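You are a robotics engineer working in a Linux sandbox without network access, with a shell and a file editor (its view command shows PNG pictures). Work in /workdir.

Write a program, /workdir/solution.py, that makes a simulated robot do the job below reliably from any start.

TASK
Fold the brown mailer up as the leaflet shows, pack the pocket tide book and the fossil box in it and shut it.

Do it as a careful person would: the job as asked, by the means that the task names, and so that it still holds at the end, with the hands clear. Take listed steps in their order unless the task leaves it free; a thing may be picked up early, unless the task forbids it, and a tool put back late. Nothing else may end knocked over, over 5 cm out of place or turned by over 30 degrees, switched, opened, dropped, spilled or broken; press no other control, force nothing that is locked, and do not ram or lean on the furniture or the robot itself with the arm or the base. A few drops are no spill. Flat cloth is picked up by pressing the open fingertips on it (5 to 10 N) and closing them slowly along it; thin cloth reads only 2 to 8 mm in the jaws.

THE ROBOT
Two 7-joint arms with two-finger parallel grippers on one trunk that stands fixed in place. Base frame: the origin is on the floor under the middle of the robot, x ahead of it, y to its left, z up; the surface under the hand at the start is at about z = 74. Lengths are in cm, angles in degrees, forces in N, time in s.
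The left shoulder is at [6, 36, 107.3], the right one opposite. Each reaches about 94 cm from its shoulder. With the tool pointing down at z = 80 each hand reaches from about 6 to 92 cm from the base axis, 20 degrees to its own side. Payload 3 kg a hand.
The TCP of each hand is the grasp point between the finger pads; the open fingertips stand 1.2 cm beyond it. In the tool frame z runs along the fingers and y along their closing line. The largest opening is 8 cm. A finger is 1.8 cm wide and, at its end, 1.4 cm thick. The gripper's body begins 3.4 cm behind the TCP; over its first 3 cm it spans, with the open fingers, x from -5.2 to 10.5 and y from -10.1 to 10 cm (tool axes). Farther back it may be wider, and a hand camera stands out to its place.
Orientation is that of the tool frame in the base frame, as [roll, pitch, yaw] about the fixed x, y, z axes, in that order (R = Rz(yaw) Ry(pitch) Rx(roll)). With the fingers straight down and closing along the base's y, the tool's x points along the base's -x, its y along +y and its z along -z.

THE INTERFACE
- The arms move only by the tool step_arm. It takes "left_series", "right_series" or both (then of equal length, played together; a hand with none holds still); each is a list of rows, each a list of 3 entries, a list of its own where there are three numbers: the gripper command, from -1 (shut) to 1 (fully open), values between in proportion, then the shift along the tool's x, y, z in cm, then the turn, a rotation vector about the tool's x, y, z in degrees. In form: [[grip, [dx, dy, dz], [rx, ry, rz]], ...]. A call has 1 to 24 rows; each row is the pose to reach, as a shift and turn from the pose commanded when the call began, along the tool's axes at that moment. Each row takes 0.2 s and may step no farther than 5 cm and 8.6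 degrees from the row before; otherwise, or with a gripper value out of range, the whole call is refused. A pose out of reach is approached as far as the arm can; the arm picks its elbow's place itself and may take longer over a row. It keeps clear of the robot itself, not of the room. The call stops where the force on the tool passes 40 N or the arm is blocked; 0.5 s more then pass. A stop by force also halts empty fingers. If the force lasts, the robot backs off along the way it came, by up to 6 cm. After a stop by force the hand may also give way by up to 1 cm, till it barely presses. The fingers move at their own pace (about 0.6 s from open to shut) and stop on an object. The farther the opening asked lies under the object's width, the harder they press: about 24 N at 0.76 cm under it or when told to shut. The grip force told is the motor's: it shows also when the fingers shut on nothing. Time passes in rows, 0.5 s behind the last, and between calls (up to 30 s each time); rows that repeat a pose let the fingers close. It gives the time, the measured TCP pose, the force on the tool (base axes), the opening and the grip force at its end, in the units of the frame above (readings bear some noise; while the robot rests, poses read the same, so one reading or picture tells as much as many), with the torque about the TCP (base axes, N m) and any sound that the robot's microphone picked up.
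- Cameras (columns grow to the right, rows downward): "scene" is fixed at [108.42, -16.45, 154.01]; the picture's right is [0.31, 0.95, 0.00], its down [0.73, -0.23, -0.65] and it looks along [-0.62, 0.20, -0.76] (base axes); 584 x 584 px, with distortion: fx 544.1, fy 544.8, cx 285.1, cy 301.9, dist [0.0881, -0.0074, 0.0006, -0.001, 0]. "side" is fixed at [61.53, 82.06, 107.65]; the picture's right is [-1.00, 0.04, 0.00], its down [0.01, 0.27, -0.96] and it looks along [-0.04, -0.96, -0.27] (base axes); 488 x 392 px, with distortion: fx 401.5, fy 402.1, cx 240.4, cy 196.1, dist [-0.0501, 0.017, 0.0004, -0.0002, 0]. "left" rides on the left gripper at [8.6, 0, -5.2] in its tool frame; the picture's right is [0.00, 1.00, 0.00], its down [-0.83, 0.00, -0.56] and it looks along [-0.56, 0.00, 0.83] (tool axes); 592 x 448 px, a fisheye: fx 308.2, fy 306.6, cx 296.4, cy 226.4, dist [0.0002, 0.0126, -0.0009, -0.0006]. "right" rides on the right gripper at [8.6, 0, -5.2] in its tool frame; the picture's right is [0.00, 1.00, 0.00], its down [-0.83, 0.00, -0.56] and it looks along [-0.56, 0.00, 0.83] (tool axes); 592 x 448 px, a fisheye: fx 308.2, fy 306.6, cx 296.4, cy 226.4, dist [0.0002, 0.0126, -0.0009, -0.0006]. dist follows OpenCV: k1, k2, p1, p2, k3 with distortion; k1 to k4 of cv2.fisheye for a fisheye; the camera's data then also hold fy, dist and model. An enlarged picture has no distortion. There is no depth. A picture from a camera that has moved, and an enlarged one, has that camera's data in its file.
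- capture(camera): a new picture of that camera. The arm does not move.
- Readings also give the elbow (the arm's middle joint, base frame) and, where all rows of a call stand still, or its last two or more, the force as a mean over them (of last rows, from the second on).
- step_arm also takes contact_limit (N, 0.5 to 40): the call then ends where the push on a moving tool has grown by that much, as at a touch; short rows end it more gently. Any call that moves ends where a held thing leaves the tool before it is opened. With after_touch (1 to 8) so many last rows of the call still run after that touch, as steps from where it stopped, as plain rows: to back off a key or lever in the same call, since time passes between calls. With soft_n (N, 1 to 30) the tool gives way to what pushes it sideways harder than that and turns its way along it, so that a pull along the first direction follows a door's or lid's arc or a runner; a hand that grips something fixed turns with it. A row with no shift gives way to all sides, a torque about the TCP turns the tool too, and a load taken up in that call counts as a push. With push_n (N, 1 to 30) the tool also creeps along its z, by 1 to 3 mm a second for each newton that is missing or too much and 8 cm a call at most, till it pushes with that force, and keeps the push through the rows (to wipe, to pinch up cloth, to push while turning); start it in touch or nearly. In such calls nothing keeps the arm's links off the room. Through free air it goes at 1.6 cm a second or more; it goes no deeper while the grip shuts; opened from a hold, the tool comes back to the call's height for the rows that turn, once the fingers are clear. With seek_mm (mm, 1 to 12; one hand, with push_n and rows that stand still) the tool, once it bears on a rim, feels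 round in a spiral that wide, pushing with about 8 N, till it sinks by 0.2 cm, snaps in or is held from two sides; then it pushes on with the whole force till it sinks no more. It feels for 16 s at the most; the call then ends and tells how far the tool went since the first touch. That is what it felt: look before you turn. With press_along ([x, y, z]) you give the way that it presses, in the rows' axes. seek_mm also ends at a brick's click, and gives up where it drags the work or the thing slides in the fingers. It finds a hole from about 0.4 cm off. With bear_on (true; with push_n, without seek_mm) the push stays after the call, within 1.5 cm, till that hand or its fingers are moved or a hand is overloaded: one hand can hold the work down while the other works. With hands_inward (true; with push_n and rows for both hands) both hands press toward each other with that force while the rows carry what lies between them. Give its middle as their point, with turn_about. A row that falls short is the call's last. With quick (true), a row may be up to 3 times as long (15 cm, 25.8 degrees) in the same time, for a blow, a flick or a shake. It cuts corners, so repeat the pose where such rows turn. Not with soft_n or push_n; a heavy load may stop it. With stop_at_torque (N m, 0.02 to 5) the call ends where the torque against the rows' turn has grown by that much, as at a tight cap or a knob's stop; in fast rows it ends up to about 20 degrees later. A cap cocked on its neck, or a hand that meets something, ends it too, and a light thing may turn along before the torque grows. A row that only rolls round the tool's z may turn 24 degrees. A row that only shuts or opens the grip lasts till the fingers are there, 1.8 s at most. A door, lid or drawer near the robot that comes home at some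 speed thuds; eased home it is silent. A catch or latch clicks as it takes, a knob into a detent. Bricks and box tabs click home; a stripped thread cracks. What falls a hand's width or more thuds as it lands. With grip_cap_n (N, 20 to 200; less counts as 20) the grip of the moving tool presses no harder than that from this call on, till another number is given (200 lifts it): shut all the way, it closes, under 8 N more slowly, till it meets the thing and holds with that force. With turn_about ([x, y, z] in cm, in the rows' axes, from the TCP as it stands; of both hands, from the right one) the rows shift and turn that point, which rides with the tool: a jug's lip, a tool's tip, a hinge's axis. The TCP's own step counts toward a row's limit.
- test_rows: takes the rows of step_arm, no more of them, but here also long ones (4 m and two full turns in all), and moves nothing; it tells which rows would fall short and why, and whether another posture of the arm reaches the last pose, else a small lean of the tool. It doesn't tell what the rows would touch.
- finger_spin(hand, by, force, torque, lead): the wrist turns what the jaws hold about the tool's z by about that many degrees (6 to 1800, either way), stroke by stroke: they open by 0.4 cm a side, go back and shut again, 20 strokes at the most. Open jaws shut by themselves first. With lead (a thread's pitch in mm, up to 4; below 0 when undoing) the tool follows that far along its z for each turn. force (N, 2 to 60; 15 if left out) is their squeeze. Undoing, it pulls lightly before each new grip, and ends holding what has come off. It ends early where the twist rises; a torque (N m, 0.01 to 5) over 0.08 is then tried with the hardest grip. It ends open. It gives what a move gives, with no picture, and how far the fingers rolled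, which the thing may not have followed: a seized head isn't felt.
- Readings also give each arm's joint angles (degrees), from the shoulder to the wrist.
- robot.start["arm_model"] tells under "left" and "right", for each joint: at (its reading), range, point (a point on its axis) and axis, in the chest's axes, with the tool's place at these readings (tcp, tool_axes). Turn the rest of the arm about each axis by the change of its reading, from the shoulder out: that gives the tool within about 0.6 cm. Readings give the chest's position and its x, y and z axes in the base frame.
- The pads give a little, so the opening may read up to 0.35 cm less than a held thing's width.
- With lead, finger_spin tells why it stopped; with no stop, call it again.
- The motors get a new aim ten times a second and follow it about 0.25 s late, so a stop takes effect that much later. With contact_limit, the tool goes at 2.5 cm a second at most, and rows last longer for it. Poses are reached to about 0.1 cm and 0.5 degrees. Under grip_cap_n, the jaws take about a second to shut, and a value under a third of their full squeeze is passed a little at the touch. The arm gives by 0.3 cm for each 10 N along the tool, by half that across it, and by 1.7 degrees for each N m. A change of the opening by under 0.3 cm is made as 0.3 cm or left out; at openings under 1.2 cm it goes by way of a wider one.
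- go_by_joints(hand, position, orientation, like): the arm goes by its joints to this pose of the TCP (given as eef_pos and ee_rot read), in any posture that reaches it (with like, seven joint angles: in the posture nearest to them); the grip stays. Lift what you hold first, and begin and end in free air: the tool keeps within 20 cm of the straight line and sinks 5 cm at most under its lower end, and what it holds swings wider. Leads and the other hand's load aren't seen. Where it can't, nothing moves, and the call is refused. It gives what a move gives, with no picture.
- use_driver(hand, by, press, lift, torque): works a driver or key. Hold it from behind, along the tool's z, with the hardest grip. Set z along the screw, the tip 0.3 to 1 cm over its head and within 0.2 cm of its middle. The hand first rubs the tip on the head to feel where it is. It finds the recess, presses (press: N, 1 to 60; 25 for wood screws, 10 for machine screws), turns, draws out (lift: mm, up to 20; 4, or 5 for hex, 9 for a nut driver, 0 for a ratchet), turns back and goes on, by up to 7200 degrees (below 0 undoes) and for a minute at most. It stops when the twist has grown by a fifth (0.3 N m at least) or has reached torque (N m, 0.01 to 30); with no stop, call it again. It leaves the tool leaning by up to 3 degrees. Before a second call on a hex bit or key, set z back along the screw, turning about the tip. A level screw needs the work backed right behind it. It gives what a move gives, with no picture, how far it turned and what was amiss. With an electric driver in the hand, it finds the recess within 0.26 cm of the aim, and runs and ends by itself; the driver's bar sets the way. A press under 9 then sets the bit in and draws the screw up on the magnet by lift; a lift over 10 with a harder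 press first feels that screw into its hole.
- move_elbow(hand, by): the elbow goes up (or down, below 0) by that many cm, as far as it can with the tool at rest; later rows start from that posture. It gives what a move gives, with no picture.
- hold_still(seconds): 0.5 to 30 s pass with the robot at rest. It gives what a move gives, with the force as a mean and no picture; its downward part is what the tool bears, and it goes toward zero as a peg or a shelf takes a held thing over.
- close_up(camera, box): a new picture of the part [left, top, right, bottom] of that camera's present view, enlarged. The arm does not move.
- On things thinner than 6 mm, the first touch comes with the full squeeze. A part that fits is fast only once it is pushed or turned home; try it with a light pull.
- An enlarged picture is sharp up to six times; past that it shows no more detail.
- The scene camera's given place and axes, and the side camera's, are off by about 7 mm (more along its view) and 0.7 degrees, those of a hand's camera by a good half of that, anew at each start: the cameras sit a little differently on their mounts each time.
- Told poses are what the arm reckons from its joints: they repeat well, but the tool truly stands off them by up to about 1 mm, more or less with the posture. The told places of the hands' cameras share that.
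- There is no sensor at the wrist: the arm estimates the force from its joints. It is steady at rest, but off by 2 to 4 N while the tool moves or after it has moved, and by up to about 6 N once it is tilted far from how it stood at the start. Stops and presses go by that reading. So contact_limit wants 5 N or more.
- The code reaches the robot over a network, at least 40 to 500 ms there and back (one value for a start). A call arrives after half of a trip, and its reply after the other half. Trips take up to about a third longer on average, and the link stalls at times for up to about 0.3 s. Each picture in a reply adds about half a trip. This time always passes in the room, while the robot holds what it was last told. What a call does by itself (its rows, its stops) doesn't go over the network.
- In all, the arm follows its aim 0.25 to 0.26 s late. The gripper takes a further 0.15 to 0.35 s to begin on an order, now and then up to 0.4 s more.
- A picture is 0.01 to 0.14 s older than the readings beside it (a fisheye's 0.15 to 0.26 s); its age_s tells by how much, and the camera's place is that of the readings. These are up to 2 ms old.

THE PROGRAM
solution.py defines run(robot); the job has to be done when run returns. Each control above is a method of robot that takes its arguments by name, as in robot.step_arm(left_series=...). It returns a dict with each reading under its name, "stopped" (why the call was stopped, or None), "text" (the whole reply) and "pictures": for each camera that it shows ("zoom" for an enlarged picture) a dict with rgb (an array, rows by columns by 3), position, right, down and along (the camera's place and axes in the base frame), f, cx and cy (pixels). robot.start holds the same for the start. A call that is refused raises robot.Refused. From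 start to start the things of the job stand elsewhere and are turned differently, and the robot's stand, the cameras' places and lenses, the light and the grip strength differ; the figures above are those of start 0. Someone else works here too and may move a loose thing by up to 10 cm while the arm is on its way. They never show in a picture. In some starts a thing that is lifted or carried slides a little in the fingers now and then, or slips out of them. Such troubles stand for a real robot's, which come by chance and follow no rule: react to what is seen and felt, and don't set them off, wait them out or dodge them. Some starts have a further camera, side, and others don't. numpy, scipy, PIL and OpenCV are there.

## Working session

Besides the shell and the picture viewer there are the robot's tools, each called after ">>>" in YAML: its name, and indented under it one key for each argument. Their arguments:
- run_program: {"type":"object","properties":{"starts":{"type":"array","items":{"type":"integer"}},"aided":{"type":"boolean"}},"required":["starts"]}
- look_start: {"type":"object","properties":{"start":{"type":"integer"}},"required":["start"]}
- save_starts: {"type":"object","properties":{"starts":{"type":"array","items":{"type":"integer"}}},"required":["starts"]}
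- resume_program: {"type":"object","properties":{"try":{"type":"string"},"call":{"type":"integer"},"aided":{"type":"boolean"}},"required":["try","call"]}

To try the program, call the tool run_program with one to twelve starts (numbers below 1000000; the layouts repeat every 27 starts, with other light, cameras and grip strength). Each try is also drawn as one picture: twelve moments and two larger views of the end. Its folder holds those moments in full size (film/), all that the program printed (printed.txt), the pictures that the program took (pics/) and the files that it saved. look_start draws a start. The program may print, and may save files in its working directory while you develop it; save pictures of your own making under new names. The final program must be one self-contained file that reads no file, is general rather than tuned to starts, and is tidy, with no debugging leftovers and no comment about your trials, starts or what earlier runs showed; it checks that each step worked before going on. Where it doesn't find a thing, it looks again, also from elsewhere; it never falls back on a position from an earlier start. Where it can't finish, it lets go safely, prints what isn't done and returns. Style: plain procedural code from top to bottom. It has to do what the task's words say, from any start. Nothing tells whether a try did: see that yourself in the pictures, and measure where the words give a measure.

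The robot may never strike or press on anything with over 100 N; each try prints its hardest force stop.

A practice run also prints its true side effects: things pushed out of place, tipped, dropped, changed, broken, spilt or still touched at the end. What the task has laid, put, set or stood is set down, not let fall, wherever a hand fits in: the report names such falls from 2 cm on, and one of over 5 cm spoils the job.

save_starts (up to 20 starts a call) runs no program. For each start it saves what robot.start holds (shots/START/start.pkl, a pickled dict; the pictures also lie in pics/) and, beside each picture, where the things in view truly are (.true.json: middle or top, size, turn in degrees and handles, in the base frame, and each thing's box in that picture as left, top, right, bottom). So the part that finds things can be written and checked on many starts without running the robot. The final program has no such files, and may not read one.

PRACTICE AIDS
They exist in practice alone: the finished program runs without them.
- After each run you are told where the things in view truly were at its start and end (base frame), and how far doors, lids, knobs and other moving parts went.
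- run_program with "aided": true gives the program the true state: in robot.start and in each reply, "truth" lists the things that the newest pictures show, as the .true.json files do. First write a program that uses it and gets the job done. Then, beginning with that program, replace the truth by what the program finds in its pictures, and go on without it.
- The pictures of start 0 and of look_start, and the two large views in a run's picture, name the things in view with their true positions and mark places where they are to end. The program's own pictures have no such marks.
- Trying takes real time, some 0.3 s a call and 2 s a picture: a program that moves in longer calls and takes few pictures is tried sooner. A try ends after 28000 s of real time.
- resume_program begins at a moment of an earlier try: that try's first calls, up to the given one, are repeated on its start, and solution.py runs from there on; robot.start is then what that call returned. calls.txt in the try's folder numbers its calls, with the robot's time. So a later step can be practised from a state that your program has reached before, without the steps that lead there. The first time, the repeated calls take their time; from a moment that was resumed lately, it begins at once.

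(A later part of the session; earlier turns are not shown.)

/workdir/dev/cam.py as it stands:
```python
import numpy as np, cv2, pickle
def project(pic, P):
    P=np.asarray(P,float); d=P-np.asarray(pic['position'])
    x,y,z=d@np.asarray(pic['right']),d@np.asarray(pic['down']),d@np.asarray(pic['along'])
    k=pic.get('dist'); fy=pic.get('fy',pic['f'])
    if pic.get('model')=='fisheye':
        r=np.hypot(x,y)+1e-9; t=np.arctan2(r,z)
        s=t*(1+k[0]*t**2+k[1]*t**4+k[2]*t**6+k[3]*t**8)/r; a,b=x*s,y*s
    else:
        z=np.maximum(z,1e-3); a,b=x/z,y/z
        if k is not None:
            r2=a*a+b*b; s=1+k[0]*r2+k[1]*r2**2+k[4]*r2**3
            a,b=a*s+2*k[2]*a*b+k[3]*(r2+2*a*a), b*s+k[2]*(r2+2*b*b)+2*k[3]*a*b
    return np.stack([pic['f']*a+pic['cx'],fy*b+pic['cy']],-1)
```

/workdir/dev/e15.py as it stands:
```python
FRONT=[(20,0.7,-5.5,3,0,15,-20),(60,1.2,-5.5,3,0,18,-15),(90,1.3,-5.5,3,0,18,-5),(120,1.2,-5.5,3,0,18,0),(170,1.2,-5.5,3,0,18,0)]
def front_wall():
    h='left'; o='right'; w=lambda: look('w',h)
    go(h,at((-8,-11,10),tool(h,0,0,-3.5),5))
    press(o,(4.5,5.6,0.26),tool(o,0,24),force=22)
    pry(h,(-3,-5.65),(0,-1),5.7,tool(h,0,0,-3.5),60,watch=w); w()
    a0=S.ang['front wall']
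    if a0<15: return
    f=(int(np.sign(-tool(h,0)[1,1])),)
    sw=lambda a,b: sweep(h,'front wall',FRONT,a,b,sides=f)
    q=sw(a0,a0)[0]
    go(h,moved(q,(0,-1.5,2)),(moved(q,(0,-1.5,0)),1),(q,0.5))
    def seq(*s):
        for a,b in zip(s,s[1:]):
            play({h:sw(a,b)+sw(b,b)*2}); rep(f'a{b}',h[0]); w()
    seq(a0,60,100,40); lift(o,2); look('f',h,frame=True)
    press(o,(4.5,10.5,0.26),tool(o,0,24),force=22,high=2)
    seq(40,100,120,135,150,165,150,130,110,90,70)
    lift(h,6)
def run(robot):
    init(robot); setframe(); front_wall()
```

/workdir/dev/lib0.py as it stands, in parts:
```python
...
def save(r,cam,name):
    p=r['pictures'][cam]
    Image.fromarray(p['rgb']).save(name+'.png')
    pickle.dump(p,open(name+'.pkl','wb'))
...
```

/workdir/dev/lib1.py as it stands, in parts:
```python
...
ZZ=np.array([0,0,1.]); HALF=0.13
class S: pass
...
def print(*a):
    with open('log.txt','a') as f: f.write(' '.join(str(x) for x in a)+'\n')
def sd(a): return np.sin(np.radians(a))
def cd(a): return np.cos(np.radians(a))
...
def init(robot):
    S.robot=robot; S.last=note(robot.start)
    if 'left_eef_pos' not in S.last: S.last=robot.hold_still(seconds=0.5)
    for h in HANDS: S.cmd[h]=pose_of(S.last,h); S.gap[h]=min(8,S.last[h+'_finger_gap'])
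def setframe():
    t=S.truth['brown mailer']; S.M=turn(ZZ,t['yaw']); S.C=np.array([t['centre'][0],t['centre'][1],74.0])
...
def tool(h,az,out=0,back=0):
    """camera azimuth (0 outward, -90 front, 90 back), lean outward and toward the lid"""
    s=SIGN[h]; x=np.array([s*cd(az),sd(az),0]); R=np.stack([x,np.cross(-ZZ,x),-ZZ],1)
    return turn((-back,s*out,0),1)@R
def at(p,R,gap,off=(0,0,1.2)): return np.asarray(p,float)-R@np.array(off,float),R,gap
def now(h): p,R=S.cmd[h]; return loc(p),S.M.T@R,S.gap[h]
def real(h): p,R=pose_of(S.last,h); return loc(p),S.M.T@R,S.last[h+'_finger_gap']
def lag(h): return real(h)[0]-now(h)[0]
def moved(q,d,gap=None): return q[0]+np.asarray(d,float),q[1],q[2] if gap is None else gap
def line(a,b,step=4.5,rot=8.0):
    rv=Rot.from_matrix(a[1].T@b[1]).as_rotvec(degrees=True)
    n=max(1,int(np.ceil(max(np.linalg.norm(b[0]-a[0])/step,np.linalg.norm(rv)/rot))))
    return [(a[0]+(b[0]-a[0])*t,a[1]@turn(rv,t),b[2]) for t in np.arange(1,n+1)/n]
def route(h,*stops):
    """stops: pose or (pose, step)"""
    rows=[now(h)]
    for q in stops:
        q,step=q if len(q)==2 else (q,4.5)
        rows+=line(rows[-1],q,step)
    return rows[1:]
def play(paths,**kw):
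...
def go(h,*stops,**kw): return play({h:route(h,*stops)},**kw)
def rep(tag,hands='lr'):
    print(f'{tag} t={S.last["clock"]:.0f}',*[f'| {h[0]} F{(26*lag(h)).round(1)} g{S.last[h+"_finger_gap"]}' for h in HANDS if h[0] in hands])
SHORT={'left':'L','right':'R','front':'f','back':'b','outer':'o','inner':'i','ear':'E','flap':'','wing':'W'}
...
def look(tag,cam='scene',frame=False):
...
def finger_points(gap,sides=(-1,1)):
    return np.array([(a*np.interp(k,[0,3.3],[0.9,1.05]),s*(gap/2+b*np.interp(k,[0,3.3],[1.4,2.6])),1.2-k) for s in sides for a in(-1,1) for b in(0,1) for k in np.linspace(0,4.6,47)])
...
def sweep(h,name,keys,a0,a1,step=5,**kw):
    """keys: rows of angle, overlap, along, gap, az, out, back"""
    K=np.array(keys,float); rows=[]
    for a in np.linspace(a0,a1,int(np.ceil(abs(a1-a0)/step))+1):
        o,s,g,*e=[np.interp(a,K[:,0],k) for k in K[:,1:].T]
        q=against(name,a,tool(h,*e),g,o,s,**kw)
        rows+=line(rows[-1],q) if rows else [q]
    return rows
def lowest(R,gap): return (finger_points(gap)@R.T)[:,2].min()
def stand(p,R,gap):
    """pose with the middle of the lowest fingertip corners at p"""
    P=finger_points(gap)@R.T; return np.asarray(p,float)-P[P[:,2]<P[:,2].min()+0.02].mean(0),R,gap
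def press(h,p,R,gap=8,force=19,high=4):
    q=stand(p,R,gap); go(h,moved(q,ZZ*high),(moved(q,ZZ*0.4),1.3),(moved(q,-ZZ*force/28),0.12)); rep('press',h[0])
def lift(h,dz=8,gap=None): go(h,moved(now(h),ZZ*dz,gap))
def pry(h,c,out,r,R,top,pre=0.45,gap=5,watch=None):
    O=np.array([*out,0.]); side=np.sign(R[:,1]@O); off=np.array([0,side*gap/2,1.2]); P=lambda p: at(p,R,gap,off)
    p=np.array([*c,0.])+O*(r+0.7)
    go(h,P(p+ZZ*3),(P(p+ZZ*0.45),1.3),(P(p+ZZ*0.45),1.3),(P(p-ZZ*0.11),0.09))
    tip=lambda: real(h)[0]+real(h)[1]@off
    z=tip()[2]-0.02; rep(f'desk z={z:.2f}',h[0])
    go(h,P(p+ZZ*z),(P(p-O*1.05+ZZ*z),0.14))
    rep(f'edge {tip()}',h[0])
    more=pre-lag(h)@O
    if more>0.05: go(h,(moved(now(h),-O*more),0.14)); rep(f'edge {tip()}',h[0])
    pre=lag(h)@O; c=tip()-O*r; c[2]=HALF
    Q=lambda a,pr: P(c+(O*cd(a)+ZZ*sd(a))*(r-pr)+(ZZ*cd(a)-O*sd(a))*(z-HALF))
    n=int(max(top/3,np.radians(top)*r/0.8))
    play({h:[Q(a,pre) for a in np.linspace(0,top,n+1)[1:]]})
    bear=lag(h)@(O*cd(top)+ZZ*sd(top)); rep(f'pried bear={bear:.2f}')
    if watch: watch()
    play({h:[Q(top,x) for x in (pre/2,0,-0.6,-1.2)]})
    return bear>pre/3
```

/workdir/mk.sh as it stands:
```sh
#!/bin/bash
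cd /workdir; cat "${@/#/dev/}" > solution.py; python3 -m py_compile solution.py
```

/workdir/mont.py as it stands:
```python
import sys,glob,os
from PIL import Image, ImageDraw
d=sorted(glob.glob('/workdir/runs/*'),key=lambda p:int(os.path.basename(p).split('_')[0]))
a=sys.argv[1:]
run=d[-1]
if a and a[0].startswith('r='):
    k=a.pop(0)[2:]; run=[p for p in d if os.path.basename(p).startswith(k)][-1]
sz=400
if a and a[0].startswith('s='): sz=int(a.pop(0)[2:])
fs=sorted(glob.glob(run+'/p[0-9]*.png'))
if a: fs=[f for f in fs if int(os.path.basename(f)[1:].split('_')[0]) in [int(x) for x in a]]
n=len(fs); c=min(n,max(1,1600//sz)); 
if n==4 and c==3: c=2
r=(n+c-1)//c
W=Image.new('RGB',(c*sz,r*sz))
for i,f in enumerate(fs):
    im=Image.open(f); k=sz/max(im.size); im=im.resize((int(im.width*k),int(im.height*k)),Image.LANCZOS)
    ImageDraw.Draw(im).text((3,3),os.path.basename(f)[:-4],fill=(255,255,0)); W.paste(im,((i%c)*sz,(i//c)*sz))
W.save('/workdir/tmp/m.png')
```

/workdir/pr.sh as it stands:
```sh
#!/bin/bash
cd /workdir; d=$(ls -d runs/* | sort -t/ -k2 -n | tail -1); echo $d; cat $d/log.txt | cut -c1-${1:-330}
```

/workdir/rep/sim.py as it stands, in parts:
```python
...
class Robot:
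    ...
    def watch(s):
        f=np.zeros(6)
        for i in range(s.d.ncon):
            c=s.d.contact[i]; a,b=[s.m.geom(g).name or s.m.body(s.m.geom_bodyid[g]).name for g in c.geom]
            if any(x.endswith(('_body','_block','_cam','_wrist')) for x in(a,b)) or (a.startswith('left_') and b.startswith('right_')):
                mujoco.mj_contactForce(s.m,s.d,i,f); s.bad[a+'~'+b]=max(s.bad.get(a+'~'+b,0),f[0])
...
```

```bash
cd /workdir && ./pr.sh; python3 mont.py s=400 0 6 8 10
```

```text
runs/025_start0
press t=9 | r F[ 1.2 -0.2 20.4] g7.98
desk z=0.06 t=12 | l F[-0.3 -1.4  4.4] g5.0
edge [ -3.03 -11.31   0.07] t=15 | l F[-0.6 -7.8 -0.2] g5.14
edge [ -3.06 -11.21   0.1 ] t=16 | l F[-1.3 -8.9  0.3] g5.18
pried bear=0.02 t=21 | l F[ 0.7 -0.9  0.2] g5.0 | r F[ 1.5  7.4 20.9] g7.98
  [0 w] M[-0.06  0.4   0.1 ] y-99.0 t0 
  [1 w] M[-0.06  0.4   0.1 ] y-99.0 t0 
```

```bash
cd /workdir && python3 - <<'E'
s=open('dev/lib1.py').read()
s=s.replace("""f'| {h[0]} F{(26*lag(h)).round(1)} g""","""f'| {h[0]} lag{lag(h).round(2)} F{(S.M.T@S.last[h+"_wrist_force"]).round(0)} g""")
a=s.index('def pry(')
s=s[:a]+'''def pry(h,c,out,r,R,top,pre=0.45,give=0.4,gap=5,watch=None,stages=()):
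    O=np.array([*out,0.]); side=np.sign(R[:,1]@O); off=np.array([0,side*gap/2,1.2]); P=lambda p: at(p,R,gap,off)
    p=np.array([*c,0.])+O*(r+0.7)
    go(h,P(p+ZZ*3),(P(p+ZZ*0.45),1.3),(P(p+ZZ*0.45),1.3),(P(p-ZZ*0.11),0.09))
    tip=lambda: real(h)[0]+real(h)[1]@off
    z=tip()[2]-0.03; rep(f'desk z={z:.2f}',h[0])
    go(h,P(p+ZZ*z),(P(p-O*1.0+ZZ*z),0.14))
    rep(f'edge {tip()}')
    c=tip()-O*(r+give-0.1); c[2]=HALF
    Q=lambda a,pr: P(c+(O*cd(a)+ZZ*sd(a))*(r-pr)+(ZZ*cd(a)-O*sd(a))*(z-HALF))
    n=int(max(top/4,np.radians(top)*r/0.8)); rows=route(h,(Q(0,pre),0.2))+[Q(0,pre)]
    for i,a in enumerate(np.linspace(0,top,n+1)[1:]):
        rows.append(Q(a,pre))
        if i in stages: play({h:rows}); rows=[]; rep(f'a{a:.0f}'); watch()
    play({h:rows})
    bear=lag(h)@(O*cd(top)+ZZ*sd(top)); rep(f'pried bear={bear:.2f}')
    if watch: watch()
    play({h:[Q(top,x) for x in (pre/2,0,-0.6,-1.2)]})
    return bear>pre/3
'''
open('dev/lib1.py','w').write(s)
E
sed -i 's/60,watch=w)/60,watch=w,stages=(1,4))/' dev/e15.py; ./mk.sh lib1.py e15.py
```

```text
(no output)
```

>>> run_program:
  starts: [0]
  aided: true

```text
start 0: the program ran to its end; ended at 25 s after 12 calls; force stops 0; side effects: mailer is still touched; mailer back is still touched; picture: runs/026_start0/film.png
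truly, at the start (base frame, cm): brown mailer middle [49.6, 3.9, 74.1], turned -98.0 degrees; pocket tide book middle [64.6, 28.4, 75.6], turned 113.0 degrees; brown mailer inside top [50.0, 3.8, 74.3], turned -98.0 degrees; fossil box middle [55.1, -28.9, 75.6], turned -147.0 degrees; brown mailer left inner wall middle [52.2, 22.0, 74.1], turned to 0.0 degrees (shut 90.0, open 0.0); brown mailer left wall top middle [51.7, 18.8, 74.1], turned to 0.0 degrees (shut 90.0, open 0.0); brown mailer left outer wall middle [51.3, 15.5, 74.1], turned to -0.0 degrees (shut 90.0, open 0.0); brown mailer left back ear middle [59.5, 13.5, 74.1], turned to 0.0 degrees (shut 90.0, open 0.0); loan board middle [64.6, 28.4, 74.4], turned 29.0 degrees; brown mailer left front ear middle [42.8, 15.9, 74.1], turned to -0.0 degrees (shut 90.0, open 0.0); brown mailer left lid wing middle [67.9, 11.1, 74.1], turned to 0.0 degrees (shut 90.0, open 0.0); brown mailer right back ear middle [56.4, -8.2, 74.1], turned to 0.0 degrees (shut 90.0, open 0.0); brown mailer back wall middle [58.1, 2.6, 74.1], turned to -0.0 degrees (shut 90.0, open 0.0); brown mailer right lid wing middle [65.1, -8.4, 74.1], turned to 0.0 degrees (shut 90.0, open 0.0); brown mailer right inner wall middle [46.9, -14.3, 74.1], turned to 0.0 degrees (shut 90.0, open 0.0); brown mailer right wall top middle [47.4, -11.1, 74.1], turned to 0.0 degrees (shut 90.0, open 0.0)
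truly, at the end (base frame, cm): brown mailer middle [50.2, 3.8, 74.1], turned -99.0 degrees; pocket tide book middle [64.6, 28.4, 75.6], turned 113.0 degrees; brown mailer inside top [50.5, 3.8, 74.3], turned -99.0 degrees; fossil box middle [55.1, -28.9, 75.6], turned -147.0 degrees; brown mailer back wall middle [58.7, 2.4, 74.1], turned to -0.0 degrees (shut 90.0, open 0.0); brown mailer right back ear middle [56.7, -8.4, 74.2], turned to 0.0 degrees (shut 90.0, open 0.0); brown mailer front wall middle [41.7, 5.2, 74.2], turned to 0.0 degrees (shut 90.0, open 0.0); brown mailer right outer wall middle [48.2, -7.8, 74.2], turned to 0.0 degrees (shut 90.0, open 0.0); brown mailer left front ear middle [43.6, 16.0, 74.2], turned to 0.0 degrees (shut 90.0, open 0.0); brown mailer lid middle [67.0, 1.0, 74.1], turned to 0.0 degrees (shut 90.0, open 0.0); brown mailer right wall top middle [47.7, -11.1, 74.2], turned to -0.0 degrees (shut 90.0, open 0.0); brown mailer right lid wing middle [65.4, -8.7, 74.2], turned to 0.0 degrees (shut 90.0, open 0.0); brown mailer left outer wall middle [52.1, 15.5, 74.2], turned to 0.0 degrees (shut 90.0, open 0.0); brown mailer right inner wall middle [47.2, -14.2, 74.2], turned to -0.0 degrees (shut 90.0, open 0.0); brown mailer left back ear middle [60.3, 13.3, 74.2], turned to 0.0 degrees (shut 90.0, open 0.0); brown mailer right front ear middle [40.0, -5.6, 74.2], turned to 0.0 degrees (shut 90.0, open 0.0)
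truly, parts that move: brown mailer left inner wall turns from 90 (shut) to 0 (open) degrees: 0 at the start, 0 to 0 on the way, 0 at the end; brown mailer left wall top turns from 90 (shut) to 0 (open) degrees: 0 at the start, 0 to 0 on the way, 0 at the end; brown mailer left outer wall turns from 90 (shut) to 0 (open) degrees: -0 at the start, -0 to -0 on the way, 0 at the end; brown mailer left back ear turns from 90 (shut) to 0 (open) degrees: 0 at the start, 0 to 0 on the way, 0 at the end; brown mailer left front ear turns from 90 (shut) to 0 (open) degrees: -0 at the start, -0 to -0 on the way, 0 at the end; brown mailer left lid wing turns from 90 (shut) to 0 (open) degrees: 0 at the start, 0 to 0 on the way, 0 at the end; brown mailer right back ear turns from 90 (shut) to 0 (open) degrees: 0 at the start, 0 to 0 on the way, 0 at the end; brown mailer back wall turns from 90 (shut) to 0 (open) degrees: -0 at the start, -0 to -0 on the way, -0 at the end
```

```bash
cd /workdir && ./pr.sh
```

```text
runs/026_start0
press t=9 | r lag[ 0.05 -0.01  0.78] F[ 6. -4. 19.] g7.98
desk z=0.05 t=12 | l lag[-0.01 -0.06  0.17] F[-0. -2.  4.] g5.0
edge [ -3.04 -11.3    0.08] t=15 | l lag[-0.04 -0.24  0.01] F[-0. -7.  1.] g5.14 | r lag[0.02 0.17 0.82] F[ 4.  1. 18.] g7.98
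a8 t=17 | l lag[-0.06 -0.37 -0.16] F[-1. -9. -3.] g5.18 | r lag[0.09 0.37 0.78] F[ 3.  5. 15.] g7.98
  [0 w] M[0.03 0.51 0.1 ] y-99.0 t0 f=6
a20 t=19 | l lag[0.05 0.03 0.  ] F[-0. -2. -1.] g5.0 | r lag[0.09 0.39 0.78] F[ 2.  5. 15.] g7.98
  [1 w] M[0.02 0.61 0.1 ] y-99.0 t0 
pried bear=0.04 t=22 | l lag[-0.02 -0.03  0.02] F[ 0. -2. -0.] g5.0 | r lag[0.08 0.39 0.78] F[ 3.  5. 15.] g7.98
  [2 w] M[0.02 0.61 0.1 ] y-99.0 t0 
  [3 w] M[0.02 0.61 0.1 ] y-99.0 t0 
```

```bash
cd /workdir && cat > dev/e15.py <<'E'
FRONT=[(25,0.75,-5,8,0,10,-28),(60,1.2,-5.5,6,0,18,-20),(90,1.3,-5.5,4,0,18,-5),(120,1.2,-5.5,3,0,18,0),(170,1.2,-5.5,3,0,18,0)]
def front_wall():
    h='left'; o='right'; w=lambda: look('w',h)
    go(h,at((-8,-11,10),tool(h,0,0,-2.5),8))
    press(o,(4.5,10.3,0.26),tool(o,0,24,14),force=20)
    pry(h,(-3,5.65),(0,-1),17,tool(h,0,0,-2.5),25,pre=0.3,give=0.25,gap=8,watch=w); w()
    if S.ang['back wall']<4: return
    look('f',h,frame=True); S.ang['back wall']=0
    f=(int(np.sign(-tool(h,0)[1,1])),)
    sw=lambda a,b: sweep(h,'front wall',FRONT,a,b,sides=f)
    q=sw(25,25)[0]; print('low',q[0][2]+lowest(*q[1:]))
    go(h,moved(q,(0,-2.5,4)),(moved(q,(0,-2.5,0)),1.5),(q,0.6)); w()
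    p=real(o); P=finger_points(8)@p[1].T+p[0]; tipv=P[P[:,2].argmin()]
    q=stand((tipv[0],tipv[1]-5.4,0.26-22/28),tool(o,0,24),8)
    play({o:line(now(o),q,1,2)}); rep('roll'); w()
    def seq(*s):
        for a,b in zip(s,s[1:]):
            r=play({h:sw(a,b)+sw(b,b)*2},**(dict(contact_limit=15) if b>a>110 else {})); rep(f'a{b}',h[0]); w()
            if r['stopped']: return
    seq(25,60,100,40); lift(o,2); look('f',h,frame=True)
    press(o,(4.5,10.5,0.26),tool(o,0,24),force=22,high=2)
    seq(40,100,120,135,150,165)
    go(h,sw(150,150)[0]); seq(150,130,110,90,70)
    lift(h,6)
def run(robot):
    init(robot); setframe(); front_wall()
E
./mk.sh lib1.py e15.py && python3 rep/go.py "view=dict(az=190,el=15)" "sel=[0,2,3,4,5]" | head -30
```

```text
press t=8 | r lag[-0.   -0.03  0.58] F[-0. -1. 16.] g7.93
desk z=0.03 t=11 | l lag[-0.    0.01  0.15] F[-0.  0.  4.] g7.99
edge [ -3.07 -11.3    0.06] t=14 | l lag[-0.06 -0.24  0.02] F[-2. -7.  1.] g8.0 | r lag[0.   0.   0.58] F[ 0.  0. 16.] g7.95
pried bear=0.24 t=16 | l lag[-0.08 -0.27 -0.02] F[-2. -8. -1.] g8.0 | r lag[0.02 0.14 0.64] F[ 1.  4. 18.] g7.93
  [0 w] M[-0.09  0.62  2.27] y-98.7 t22 b=22 f=6
  [1 w] M[-0.1   0.18  0.8 ] y-98.7 t7 b=7
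  [2 f] M[-0.1   0.18  0.8 ] y-98.7 t7 b=7
low 0.908470174185958
  !! HIT reach left 2.1
  [3 w] M[-0.07  0.19  0.84] y-99.4 t7 b=7
roll t=23 | l lag[-0.16 -0.14 -0.15] F[-5. -4. -4.] g8.0 | r lag[0.12 0.06 0.83] F[ 4.  2. 23.] g8.0
  [4 w] M[-0.09  0.27  0.23] y-99.8 t1 b=1 f=16
  !! HIT reach left 1.0
a60 t=25 | l lag[ 0.04 -0.2  -0.06] F[ 1. -5. -2.] g6.09
  [5 w] M[-0.26  0.49  0.14] y-101.2 t0 f=51
a100 t=28 | l lag[ 0.06 -0.21  0.08] F[ 2. -6.  2.] g3.76
  [6 w] M[-0.27  0.5   0.13] y-101.3 t0 f=89
a40 t=32 | l lag[-0. -0.  0.] F[-0. -0.  0.] g7.14
  [7 w] M[-0.27  0.5   0.13] y-101.3 t0 f=45
  [8 f] M[-0.27  0.44  0.29] y-101.1 t2 b=7 f=45
press t=36 | r lag[ 0.   -0.01  0.79] F[-0. -0. 22.] g8.0
a100 t=39 | l lag[-0.01 -0.29  0.1 ] F[-0. -8.  3.] g3.79
  [9 w] M[-0.06  0.14  0.79] y-101.7 t7 b=7 f=87
a120 t=41 | l lag[-0.   -0.29  0.1 ] F[-0. -8.  3.] g3.13
  [10 w] M[-0.11  0.28  0.93] y-102.1 t8 b=8 f=112
a135 t=43 | l lag[-0.16 -0.44  0.16] F[ -5. -12.   4.] g3.19
  [11 w] M[-0.27  0.92  0.65] y-104.9 t5 b=5 f=118 LfE=-2 RfE=-2
a150 t=44 | l lag[-0.21 -0.7   0.7 ] F[ -6. -20.  20.] g3.32
  [12 w] M[-0.36  1.57  0.13] y-107.3 t0 f=126 LfE=-6 RfE=-6
  !! contact
```

View /workdir/tmp/m.png

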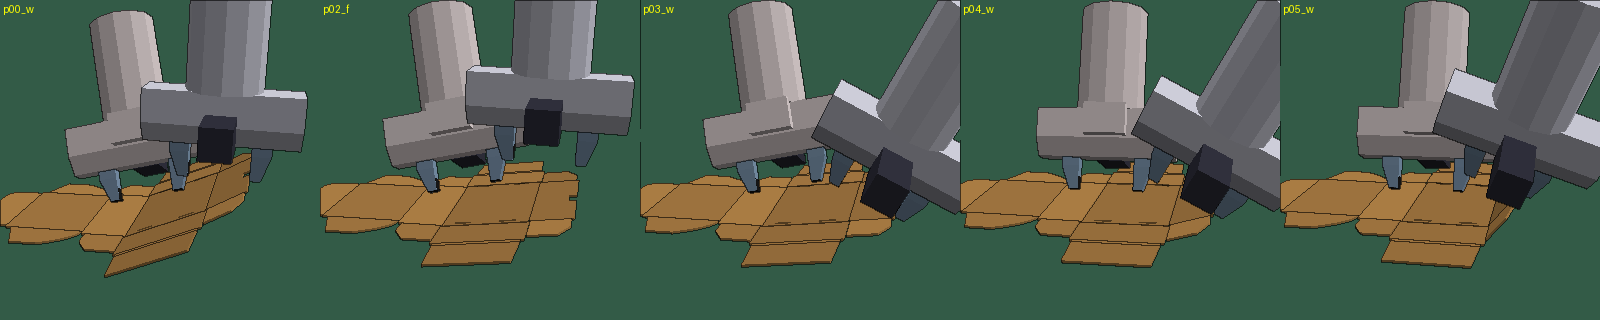

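>>> run_program:
  starts: [0]
  aided: true

```text
start 0: the program ran to its end; ended at 20 s after 8 calls; force stops 0; side effects: mailer back is still touched; picture: runs/027_start0/film.png
truly, at the start (base frame, cm): brown mailer middle [49.6, 3.9, 74.1], turned -98.0 degrees; pocket tide book middle [64.6, 28.4, 75.6], turned 113.0 degrees; brown mailer inside top [50.0, 3.8, 74.3], turned -98.0 degrees; fossil box middle [55.1, -28.9, 75.6], turned -147.0 degrees; brown mailer left inner wall middle [52.2, 22.0, 74.1], turned to 0.0 degrees (shut 90.0, open 0.0); brown mailer left wall top middle [51.7, 18.8, 74.1], turned to 0.0 degrees (shut 90.0, open 0.0); brown mailer left outer wall middle [51.3, 15.5, 74.1], turned to -0.0 degrees (shut 90.0, open 0.0); brown mailer left back ear middle [59.5, 13.5, 74.1], turned to 0.0 degrees (shut 90.0, open 0.0); loan board middle [64.6, 28.4, 74.4], turned 29.0 degrees; brown mailer left front ear middle [42.8, 15.9, 74.1], turned to -0.0 degrees (shut 90.0, open 0.0); brown mailer left lid wing middle [67.9, 11.1, 74.1], turned to 0.0 degrees (shut 90.0, open 0.0); brown mailer right back ear middle [56.4, -8.2, 74.1], turned to 0.0 degrees (shut 90.0, open 0.0); brown mailer back wall middle [58.1, 2.6, 74.1], turned to -0.0 degrees (shut 90.0, open 0.0); brown mailer right lid wing middle [65.1, -8.4, 74.1], turned to 0.0 degrees (shut 90.0, open 0.0); brown mailer right inner wall middle [46.9, -14.3, 74.1], turned to 0.0 degrees (shut 90.0, open 0.0); brown mailer right wall top middle [47.4, -11.1, 74.1], turned to 0.0 degrees (shut 90.0, open 0.0)
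truly, at the end (base frame, cm): brown mailer middle [50.0, 3.9, 74.2], turned -99.0 degrees; pocket tide book middle [64.6, 28.4, 75.6], turned 113.0 degrees; brown mailer inside top [50.4, 3.9, 74.4], turned -99.0 degrees; fossil box middle [55.1, -28.9, 75.6], turned -147.0 degrees; brown mailer back wall middle [58.5, 2.6, 74.1], turned to 0.5 degrees (shut 90.0, open 0.0); brown mailer right back ear middle [56.6, -8.2, 74.2], turned to 0.1 degrees (shut 90.0, open 0.0); brown mailer front wall middle [41.5, 5.3, 74.3], turned to 0.2 degrees (shut 90.0, open 0.0); brown mailer right outer wall middle [48.1, -7.7, 74.2], turned to 0.1 degrees (shut 90.0, open 0.0); brown mailer left front ear middle [43.3, 16.1, 74.3], turned to -0.0 degrees (shut 90.0, open 0.0); brown mailer right wall top middle [47.6, -11.0, 74.2], turned to -0.1 degrees (shut 90.0, open 0.0); brown mailer lid middle [66.8, 1.3, 74.2], turned to 0.5 degrees (shut 90.0, open 0.0); brown mailer right lid wing middle [65.3, -8.5, 74.2], turned to 0.1 degrees (shut 90.0, open 0.0); brown mailer left outer wall middle [51.8, 15.6, 74.2], turned to 0.1 degrees (shut 90.0, open 0.0); brown mailer right inner wall middle [47.1, -14.2, 74.2], turned to -0.1 degrees (shut 90.0, open 0.0); brown mailer right front ear middle [39.9, -5.6, 74.3], turned to -0.0 degrees (shut 90.0, open 0.0); brown mailer left back ear middle [60.0, 13.5, 74.2], turned to 0.0 degrees (shut 90.0, open 0.0)
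truly, parts that move: brown mailer left inner wall turns from 90 (shut) to 0 (open) degrees: 0 at the start, 0 to 0 on the way, 0 at the end; brown mailer left wall top turns from 90 (shut) to 0 (open) degrees: 0 at the start, 0 to 0 on the way, -0 at the end; brown mailer left outer wall turns from 90 (shut) to 0 (open) degrees: -0 at the start, -0 to 0.1 on the way, 0.1 at the end; brown mailer left back ear turns from 90 (shut) to 0 (open) degrees: 0 at the start, 0 to 0 on the way, 0 at the end; brown mailer left front ear turns from 90 (shut) to 0 (open) degrees: -0 at the start, -0 to -0 on the way, -0 at the end; brown mailer left lid wing turns from 90 (shut) to 0 (open) degrees: 0 at the start, 0 to 0 on the way, 0 at the end; brown mailer right back ear turns from 90 (shut) to 0 (open) degrees: 0 at the start, 0 to 0.1 on the way, 0.1 at the end; brown mailer back wall turns from 90 (shut) to 0 (open) degrees: -0 at the start, -0 to 0.5 on the way, 0.5 at the end
```

```bash
cd /workdir && ./pr.sh
```

```text
runs/027_start0
press t=9 | r lag[0.01 0.07 0.42] F[ 3. -4. 11.] g7.88
desk z=0.02 t=12 | l lag[0.03 0.01 0.14] F[ 1. -2.  4.] g8.01
edge [ -3.06 -11.36   0.04] t=15 | l lag[-0.05 -0.3  -0.01] F[-1. -8.  1.] g8.01 | r lag[-0.    0.19  0.48] F[ 1. -1.  7.] g7.98
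pried bear=-0.03 t=18 | l lag[0.   0.03 0.01] F[ 0. -2. -1.] g8.01 | r lag[0.03 0.31 0.47] F[1. 2. 8.] g8.01
  [0 w] M[-0.06  0.4   0.2 ] y-99.0 t1 
  [1 w] M[-0.06  0.4   0.2 ] y-99.0 t1 
```

```bash
cd /workdir && python3 - <<'E'
s=open('dev/lib1.py').read()
s=s.replace("rows.append(Q(a,pre))\n","rows.append(Q(a,pre+creep*min(1,(i+1)/5)))\n").replace("stages=()):","stages=(),creep=0.15):").replace("for x in (pre/2,0,-0.6,-1.2)","for x in (pre/2,-give/2,-0.8,-1.4)")
open('dev/lib1.py','w').write(s)
s=open('dev/e15.py').read()
s=s.replace("press(o,(4.5,10.3,0.26),tool(o,0,24,14),force=20)","press(o,(4,11.2,0.26),tool(o,0,24),force=22)").replace("pre=0.3,give=0.25,gap=8,watch=w)","pre=0.35,give=0.35,gap=8,watch=w,stages=(2,5))")
a=s.index("    p=real(o)"); b=s.index("    def seq")
s=s[:a]+"    lift(o,2.5); press(o,(4.5,5.6,0.26),tool(o,0,24),force=22,high=2.5); w()\n"+s[b:]
open('dev/e15.py','w').write(s)
E
./mk.sh lib1.py e15.py
```

```text
(no output)
```

>>> run_program:
  starts: [0]
  aided: true

```text
start 0: the program ran to its end; ended at 23 s after 12 calls; force stops 0; side effects: mailer back is still touched; mailer lid is still touched; picture: runs/028_start0/film.png
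truly, at the start (base frame, cm): brown mailer middle [49.6, 3.9, 74.1], turned -98.0 degrees; pocket tide book middle [64.6, 28.4, 75.6], turned 113.0 degrees; brown mailer inside top [50.0, 3.8, 74.3], turned -98.0 degrees; fossil box middle [55.1, -28.9, 75.6], turned -147.0 degrees; brown mailer left inner wall middle [52.2, 22.0, 74.1], turned to 0.0 degrees (shut 90.0, open 0.0); brown mailer left wall top middle [51.7, 18.8, 74.1], turned to 0.0 degrees (shut 90.0, open 0.0); brown mailer left outer wall middle [51.3, 15.5, 74.1], turned to -0.0 degrees (shut 90.0, open 0.0); brown mailer left back ear middle [59.5, 13.5, 74.1], turned to 0.0 degrees (shut 90.0, open 0.0); loan board middle [64.6, 28.4, 74.4], turned 29.0 degrees; brown mailer left front ear middle [42.8, 15.9, 74.1], turned to -0.0 degrees (shut 90.0, open 0.0); brown mailer left lid wing middle [67.9, 11.1, 74.1], turned to 0.0 degrees (shut 90.0, open 0.0); brown mailer right back ear middle [56.4, -8.2, 74.1], turned to 0.0 degrees (shut 90.0, open 0.0); brown mailer back wall middle [58.1, 2.6, 74.1], turned to -0.0 degrees (shut 90.0, open 0.0); brown mailer right lid wing middle [65.1, -8.4, 74.1], turned to 0.0 degrees (shut 90.0, open 0.0); brown mailer right inner wall middle [46.9, -14.3, 74.1], turned to 0.0 degrees (shut 90.0, open 0.0); brown mailer right wall top middle [47.4, -11.1, 74.1], turned to 0.0 degrees (shut 90.0, open 0.0)
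truly, at the end (base frame, cm): brown mailer middle [50.0, 3.9, 74.4], turned -99.0 degrees; pocket tide book middle [64.6, 28.4, 75.6], turned 113.0 degrees; brown mailer inside top [50.4, 3.8, 74.5], turned -99.0 degrees; fossil box middle [55.1, -28.9, 75.6], turned -147.0 degrees; brown mailer back wall middle [58.6, 2.5, 74.1], turned to 2.3 degrees (shut 90.0, open 0.0); brown mailer lid middle [66.9, 1.2, 74.1], turned to 0.0 degrees (shut 90.0, open 0.0); brown mailer right back ear middle [56.7, -8.3, 74.2], turned to 0.0 degrees (shut 90.0, open 0.0); brown mailer right lid wing middle [65.4, -8.5, 74.2], turned to 0.0 degrees (shut 90.0, open 0.0); brown mailer front wall middle [41.6, 5.2, 74.7], turned to -0.0 degrees (shut 90.0, open 0.0); brown mailer left front ear middle [43.4, 16.0, 74.7], turned to 0.0 degrees (shut 90.0, open 0.0); brown mailer right outer wall middle [48.2, -7.8, 74.4], turned to 0.4 degrees (shut 90.0, open 0.0); brown mailer tuck flap middle [74.9, 0.0, 74.2], turned to 0.0 degrees (shut 90.0, open 0.0); brown mailer left outer wall middle [51.9, 15.5, 74.4], turned to 0.3 degrees (shut 90.0, open 0.0); brown mailer left lid wing middle [68.5, 11.0, 74.2], turned to 0.0 degrees (shut 90.0, open 0.0); brown mailer left back ear middle [60.1, 13.4, 74.2], turned to 0.0 degrees (shut 90.0, open 0.0); brown mailer right wall top middle [47.7, -11.0, 74.4], turned to -0.0 degrees (shut 90.0, open 0.0)
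truly, parts that move: brown mailer left inner wall turns from 90 (shut) to 0 (open) degrees: 0 at the start, 0 to 0 on the way, 0 at the end; brown mailer left wall top turns from 90 (shut) to 0 (open) degrees: 0 at the start, 0 to 0 on the way, -0 at the end; brown mailer left outer wall turns from 90 (shut) to 0 (open) degrees: -0 at the start, -0 to 1.2 on the way, 0.3 at the end; brown mailer left back ear turns from 90 (shut) to 0 (open) degrees: 0 at the start, 0 to 0 on the way, 0 at the end; brown mailer left front ear turns from 90 (shut) to 0 (open) degrees: -0 at the start, -0 to -0 on the way, 0 at the end; brown mailer left lid wing turns from 90 (shut) to 0 (open) degrees: 0 at the start, 0 to 0 on the way, 0 at the end; brown mailer right back ear turns from 90 (shut) to 0 (open) degrees: 0 at the start, 0 to 0 on the way, 0 at the end; brown mailer back wall turns from 90 (shut) to 0 (open) degrees: -0 at the start, -0 to 20.7 on the way, 2.3 at the end
```

```bash
cd /workdir && ./pr.sh
```

```text
runs/028_start0
press t=9 | r lag[ 0.05 -0.02  0.81] F[ 6. -4. 18.] g8.01
desk z=0.05 t=12 | l lag[0.01 0.02 0.18] F[ 1. -1.  2.] g7.98
edge [ -3.04 -11.37   0.04] t=15 | l lag[-0.04 -0.31 -0.03] F[ 0. -7. -0.] g8.01 | r lag[0.03 0.17 0.82] F[ 3. -0. 16.] g8.01
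a8 t=17 | l lag[-0.06 -0.43 -0.11] F[ -2. -11.  -1.] g8.01 | r lag[0.08 0.35 0.78] F[ 2.  4. 14.] g7.98
  [0 w] M[-0.07  0.5   0.8 ] y-99.0 t7 b=7 f=3 Lo=1 Ro=1
a17 t=19 | l lag[-0.07 -0.41 -0.12] F[ -2. -13.   1.] g8.01 | r lag[0.1  0.41 0.79] F[ 2.  5. 12.] g7.98
  [1 w] M[-0.08  0.59  1.5 ] y-99.0 t13 b=13 f=7 Lo=1 Ro=1
pried bear=0.36 t=21 | l lag[-0.07 -0.4  -0.02] F[ -3. -12.   1.] g8.01 | r lag[0.09 0.42 0.8 ] F[ 2.  5. 13.] g7.94
  [2 w] M[-0.03  0.91  2.2 ] y-99.0 t21 b=21 f=9 Lo=1 Ro=1
  [3 w] M[-0.06  0.4   0.4 ] y-99.0 t2 b=2
```

```bash
cd /workdir && sed -i 's/-2.5),25,pre=0.35,give=0.35,gap=8,watch=w,stages=(2,5))/-2.5),38,pre=0.35,give=0.35,gap=8,watch=w)/' dev/e15.py && ./mk.sh lib1.py e15.py
```

```text
(no output)
```

>>> run_program:
  starts: [0]
  aided: true

```text
start 0: the program ran to its end; ended at 72 s after 43 calls; force stops 0; side effects: mailer is still touched; mailer back is still touched; mailer lid is still touched; picture: runs/029_start0/film.png
truly, at the start (base frame, cm): brown mailer middle [49.6, 3.9, 74.1], turned -98.0 degrees; pocket tide book middle [64.6, 28.4, 75.6], turned 113.0 degrees; brown mailer inside top [50.0, 3.8, 74.3], turned -98.0 degrees; fossil box middle [55.1, -28.9, 75.6], turned -147.0 degrees; brown mailer left inner wall middle [52.2, 22.0, 74.1], turned to 0.0 degrees (shut 90.0, open 0.0); brown mailer left wall top middle [51.7, 18.8, 74.1], turned to 0.0 degrees (shut 90.0, open 0.0); brown mailer left outer wall middle [51.3, 15.5, 74.1], turned to -0.0 degrees (shut 90.0, open 0.0); brown mailer left back ear middle [59.5, 13.5, 74.1], turned to 0.0 degrees (shut 90.0, open 0.0); loan board middle [64.6, 28.4, 74.4], turned 29.0 degrees; brown mailer left front ear middle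 [42.8, 15.9, 74.1], turned to -0.0 degrees (shut 90.0, open 0.0); brown mailer left lid wing middle [67.9, 11.1, 74.1], turned to 0.0 degrees (shut 90.0, open 0.0); brown mailer right back ear middle [56.4, -8.2, 74.1], turned to 0.0 degrees (shut 90.0, open 0.0); brown mailer back wall middle [58.1, 2.6, 74.1], turned to -0.0 degrees (shut 90.0, open 0.0); brown mailer right lid wing middle [65.1, -8.4, 74.1], turned to 0.0 degrees (shut 90.0, open 0.0); brown mailer right inner wall middle [46.9, -14.3, 74.1], turned to 0.0 degrees (shut 90.0, open 0.0); brown mailer right wall top middle [47.4, -11.1, 74.1], turned to 0.0 degrees (shut 90.0, open 0.0)
truly, at the end (base frame, cm): brown mailer middle [50.8, 4.1, 74.6], turned -102.0 degrees; pocket tide book middle [64.6, 28.4, 75.6], turned 113.0 degrees; brown mailer inside top [51.2, 4.0, 74.7], turned -102.0 degrees; fossil box middle [55.1, -28.9, 75.6], turned -147.0 degrees; brown mailer back wall middle [59.2, 2.2, 74.1], turned to 4.1 degrees (shut 90.0, open 0.0); brown mailer right back ear middle [56.7, -8.5, 74.2], turned to 0.1 degrees (shut 90.0, open 0.0); brown mailer lid middle [67.4, 0.4, 74.1], turned to -0.0 degrees (shut 90.0, open 0.0); brown mailer right lid wing middle [65.4, -9.3, 74.2], turned to 0.1 degrees (shut 90.0, open 0.0); brown mailer left front ear middle [47.2, 16.1, 77.7], turned to -0.8 degrees (shut 90.0, open 0.0); brown mailer front wall middle [44.9, 5.3, 77.8], turned to 78.7 degrees (shut 90.0, open 0.0); brown mailer right outer wall middle [48.2, -7.5, 74.6], turned to 0.9 degrees (shut 90.0, open 0.0); brown mailer left outer wall middle [53.3, 15.6, 74.6], turned to 0.8 degrees (shut 90.0, open 0.0); brown mailer tuck flap middle [75.3, -1.3, 74.2], turned to 0.0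 degrees (shut 90.0, open 0.0); brown mailer right wall top middle [47.5, -10.7, 74.6], turned to -0.0 degrees (shut 90.0, open 0.0); brown mailer left back ear middle [61.4, 13.0, 74.2], turned to 0.0 degrees (shut 90.0, open 0.0); brown mailer left lid wing middle [69.6, 10.0, 74.2], turned to 0.0 degrees (shut 90.0, open 0.0)
truly, parts that move: brown mailer left inner wall turns from 90 (shut) to 0 (open) degrees: 0 at the start, 0 to 0 on the way, -0 at the end; brown mailer left wall top turns from 90 (shut) to 0 (open) degrees: 0 at the start, 0 to 0 on the way, -0 at the end; brown mailer left outer wall turns from 90 (shut) to 0 (open) degrees: -0 at the start, -0 to 2.2 on the way, 0.8 at the end; brown mailer left back ear turns from 90 (shut) to 0 (open) degrees: 0 at the start, 0 to 0 on the way, 0 at the end; brown mailer left front ear turns from 90 (shut) to 0 (open) degrees: -0 at the start, -7.1 to -0 on the way, -0.8 at the end; brown mailer left lid wing turns from 90 (shut) to 0 (open) degrees: 0 at the start, 0 to 0 on the way, 0 at the end; brown mailer right back ear turns from 90 (shut) to 0 (open) degrees: 0 at the start, 0 to 0.1 on the way, 0.1 at the end; brown mailer back wall turns from 90 (shut) to 0 (open) degrees: -0 at the start, -0 to 33.4 on the way, 4.1 at the end
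```

```bash
cd /workdir && ./pr.sh
```

```text
runs/029_start0
press t=9 | r lag[0.04 0.08 0.81] F[ 5. -1. 16.] g8.01
desk z=0.05 t=12 | l lag[0.05 0.03 0.18] F[ 1. -1.  3.] g7.98
edge [ -3.03 -11.43   0.04] t=15 | l lag[-0.03 -0.37 -0.04] F[ 0. -9.  2.] g8.01 | r lag[0.04 0.19 0.82] F[ 4.  0. 14.] g8.01
pried bear=0.35 t=19 | l lag[-0.06 -0.34  0.13] F[ -4. -12.   6.] g8.01 | r lag[0.07 0.43 0.81] F[ 2.  6. 14.] g7.94
  [0 w] M[-0.1  1.4  3.3] y-99.0 t34 b=33 f=10 Lo=1 Ro=2
  [1 w] M[-0.06  0.4   0.8 ] y-99.0 t6 b=6 Lo=1 Ro=1
  [2 f] M[-0.06  0.4   0.8 ] y-99.0 t6 b=6 Lo=1 Ro=1
low 0.908470174185958
  [3 w] M[-0.02  0.1   1.3 ] y-99.0 t11 b=11 Lo=2 Ro=2
press t=33 | r lag[-0.06  0.04  0.87] F[ 3. -2. 22.] g8.01
  [4 w] M[-0.13  0.18  0.4 ] y-100.0 t2 b=2 f=18
a60 t=36 | l lag[ 0.08 -0.07 -0.  ] F[ 1. -5. -3.] g6.05
  [5 w] M[-0.18  0.48  0.2 ] y-102.0 t0 f=53
a100 t=40 | l lag[ 0.03 -0.11  0.02] F[-0. -4. -1.] g3.74
  [6 w] M[-0.18  0.48  0.1 ] y-102.0 t0 f=90
a40 t=44 | l lag[ 0.03 -0.03 -0.03] F[-1. -2. -1.] g7.17
  [7 w] M[-0.18  0.48  0.1 ] y-102.0 t0 f=47
  [8 f] M[-0.06  0.4   0.5 ] y-101.0 t4 b=5 f=47
press t=50 | r lag[0.05 0.01 0.79] F[ 6. -5. 18.] g8.01
a100 t=53 | l lag[ 0.04 -0.18  0.11] F[-3. -5.  1.] g3.78
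  [9 w] M[-0.16  0.28  1.4 ] y-102.0 t13 b=13 f=81 Lo=2 Ro=2
  !! left hand out of reach, approached as far as the arm can: row 4 (row 4: joint 5, 6 at its end (1 is at the shoulder); short by 0.4 cm and 1.0 degrees)
a120 t=56 | l lag[0. 0. 0.] F[-1. -6.  2.] g3.33
  [10 w] M[-0.17  0.37  1.4 ] y-102.0 t13 b=13 f=98 Lo=2 Ro=2
  !! left hand out of reach, approached as far as the arm can: row 1 (row 1: joint 5, 6 at its end (1 is at the shoulder); short by 0.9 cm and 2.0 degrees)
a135 t=58 | l lag[0. 0. 0.] F[-1. -6.  2.] g3.15
  [11 w] M[-0.17  0.37  1.4 ] y-102.0 t13 b=13 f=105 Lo=2 Ro=2
  !! left hand out of reach, approached as far as the arm can: row 1 (row 1: joint 5, 6 at its end (1 is at the shoulder); short by 2.0 cm and 2.0 degrees)
a150 t=59 | l lag[0. 0. 0.] F[-1. -6.  2.] g3.15
  [12 w] M[-0.17  0.37  1.4 ] y-102.0 t13 b=13 f=114 LfE=-1 Lo=2 Ro=2
  !! left hand out of reach, approached as far as the arm can: row 1 (row 1: joint 5, 6 at its end (1 is at the shoulder); short by 3.1 cm and 2.0 degrees)
a165 t=61 | l lag[0. 0. 0.] F[ 0. -4.  2.] g3.11
  [13 w] M[-0.16  0.28  1.  ] y-102.0 t9 b=9 f=129 LfE=-2 Lo=2 Ro=2
  !! left hand out of reach, approached as far as the arm can: row 1 (row 1: joint 5, 6 at its end (1 is at the shoulder); short by 2.2 cm and 2.0 degrees)
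  !! left hand out of reach, approached as far as the arm can: row 1 (row 1: joint 5, 6 at its end (1 is at the shoulder); short by 2.0 cm and 2.0 degrees)
a130 t=64 | l lag[0. 0. 0.] F[-0. -8.  3.] g3.18
  [14 w] M[-0.27  0.35  0.5 ] y-102.0 t3 b=3 f=138 LfE=-7
  !! left hand out of reach, approached as far as the arm can: row 1 (row 1: joint 5, 6 at its end (1 is at the shoulder); short by 1.0 cm and 2.0 degrees)
a110 t=65 | l lag[0. 0. 0.] F[-1. -7.  3.] g3.18
  [15 w] M[-0.27  0.35  0.5 ] y-102.0 t3 b=3 f=138 LfE=-7
a90 t=68 | l lag[-0.07  0.28 -0.11] F[ 1. -1.  0.] g3.95
  [16 w] M[-0.27  0.35  0.6 ] y-102.0 t4 b=4 f=85
a70 t=70 | l lag[-0.04  0.31 -0.11] F[ 1. -0. -1.] g5.35
  [17 w] M[-0.27  0.35  0.6 ] y-102.0 t4 b=4 f=79
```

```bash
cd /workdir && cat tmp/mos.py | head -40; python3 - <<'E'
import pickle,sys,numpy as np,cv2
sys.path.insert(0,'dev'); from cam import project
from PIL import Image, ImageDraw
W=Image.new('RGB',(1600,4*260))
for i in range(14):
    s=pickle.load(open(f'shots/{i}/start.pkl','rb')); p=s['pictures']['scene']
    X,Y=np.meshgrid(np.linspace(105,27,260),np.linspace(60,-60,400),indexing='ij'); uv=project(p,np.stack([X,Y,X*0+74],-1)).astype(np.float32)
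    im=Image.fromarray(cv2.remap(p['rgb'],uv[...,0],uv[...,1],cv2.INTER_LINEAR)); d=ImageDraw.Draw(im); d.text((3,3),f'{i} {list(s["pictures"])}',fill='yellow')
    for x in(40,60,80): d.line([(0,(105-x)*260/78),(12,(105-x)*260/78)],fill='red'); d.text((14,(105-x)*260/78-5),str(x),fill='red')
    d.line([(200,250),(200,260)],fill='red'); W.paste(im,(i%4*400,i//4*260))
W.save('tmp/m.png')
E
```

```text
import sys; sys.path.insert(0,'dev')
from cam import *
from PIL import Image
c=np.array([49.6,3.9,74.3]); a=np.radians(-98); U=np.array([np.cos(a),np.sin(a),0]); V=np.array([-np.sin(a),np.cos(a),0])
sc=36
us=np.arange(-23,23,1/sc); vs=np.arange(30,-13,-1/sc)
uu,vv=np.meshgrid(us,vs); P=c+uu[...,None]*U+vv[...,None]*V
p=pickle.load(open('runs/003_start0/top1.pkl','rb')); q=project(p,P).astype(np.float32)
out=cv2.remap(p['rgb'],q[...,0],q[...,1],cv2.INTER_CUBIC)
best=np.zeros(uu.shape)
for k in range(9):
    p=pickle.load(open(f'runs/003_start0/z{k}.pkl','rb')); q=project(p,P).astype(np.float32)
    h,w=p['rgb'].shape[:2]
    m=np.minimum(np.minimum(q[...,0],w-1-q[...,0]),np.minimum(q[...,1],h-1-q[...,1]))
    im=cv2.remap(p['rgb'],q[...,0],q[...,1],cv2.INTER_CUBIC)
    s=m>best; out[s]=im[s]; best[s]=m[s]
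np.save('tmp/mos.npy',out)
o=out.copy()
for u in range(-22,23,2):
    x=int((u+23)*sc); cv2.line(o,(x,0),(x,14),(255,255,0),1); cv2.putText(o,str(u),(x-10,28),0,0.5,(255,255,0),1)
for v in range(-12,30,2):
    y=int((30-v)*sc); cv2.line(o,(0,y),(14,y),(255,255,0),1); cv2.putText(o,str(v),(16,y+5),0,0.5,(255,255,0),1)
for u in range(-22,23,2):
  for v in range(-12,30,2): cv2.circle(o,(int((u+23)*sc),int((30-v)*sc)),1,(255,255,255),-1)
Image.fromarray(o).save('tmp/m.png')
```

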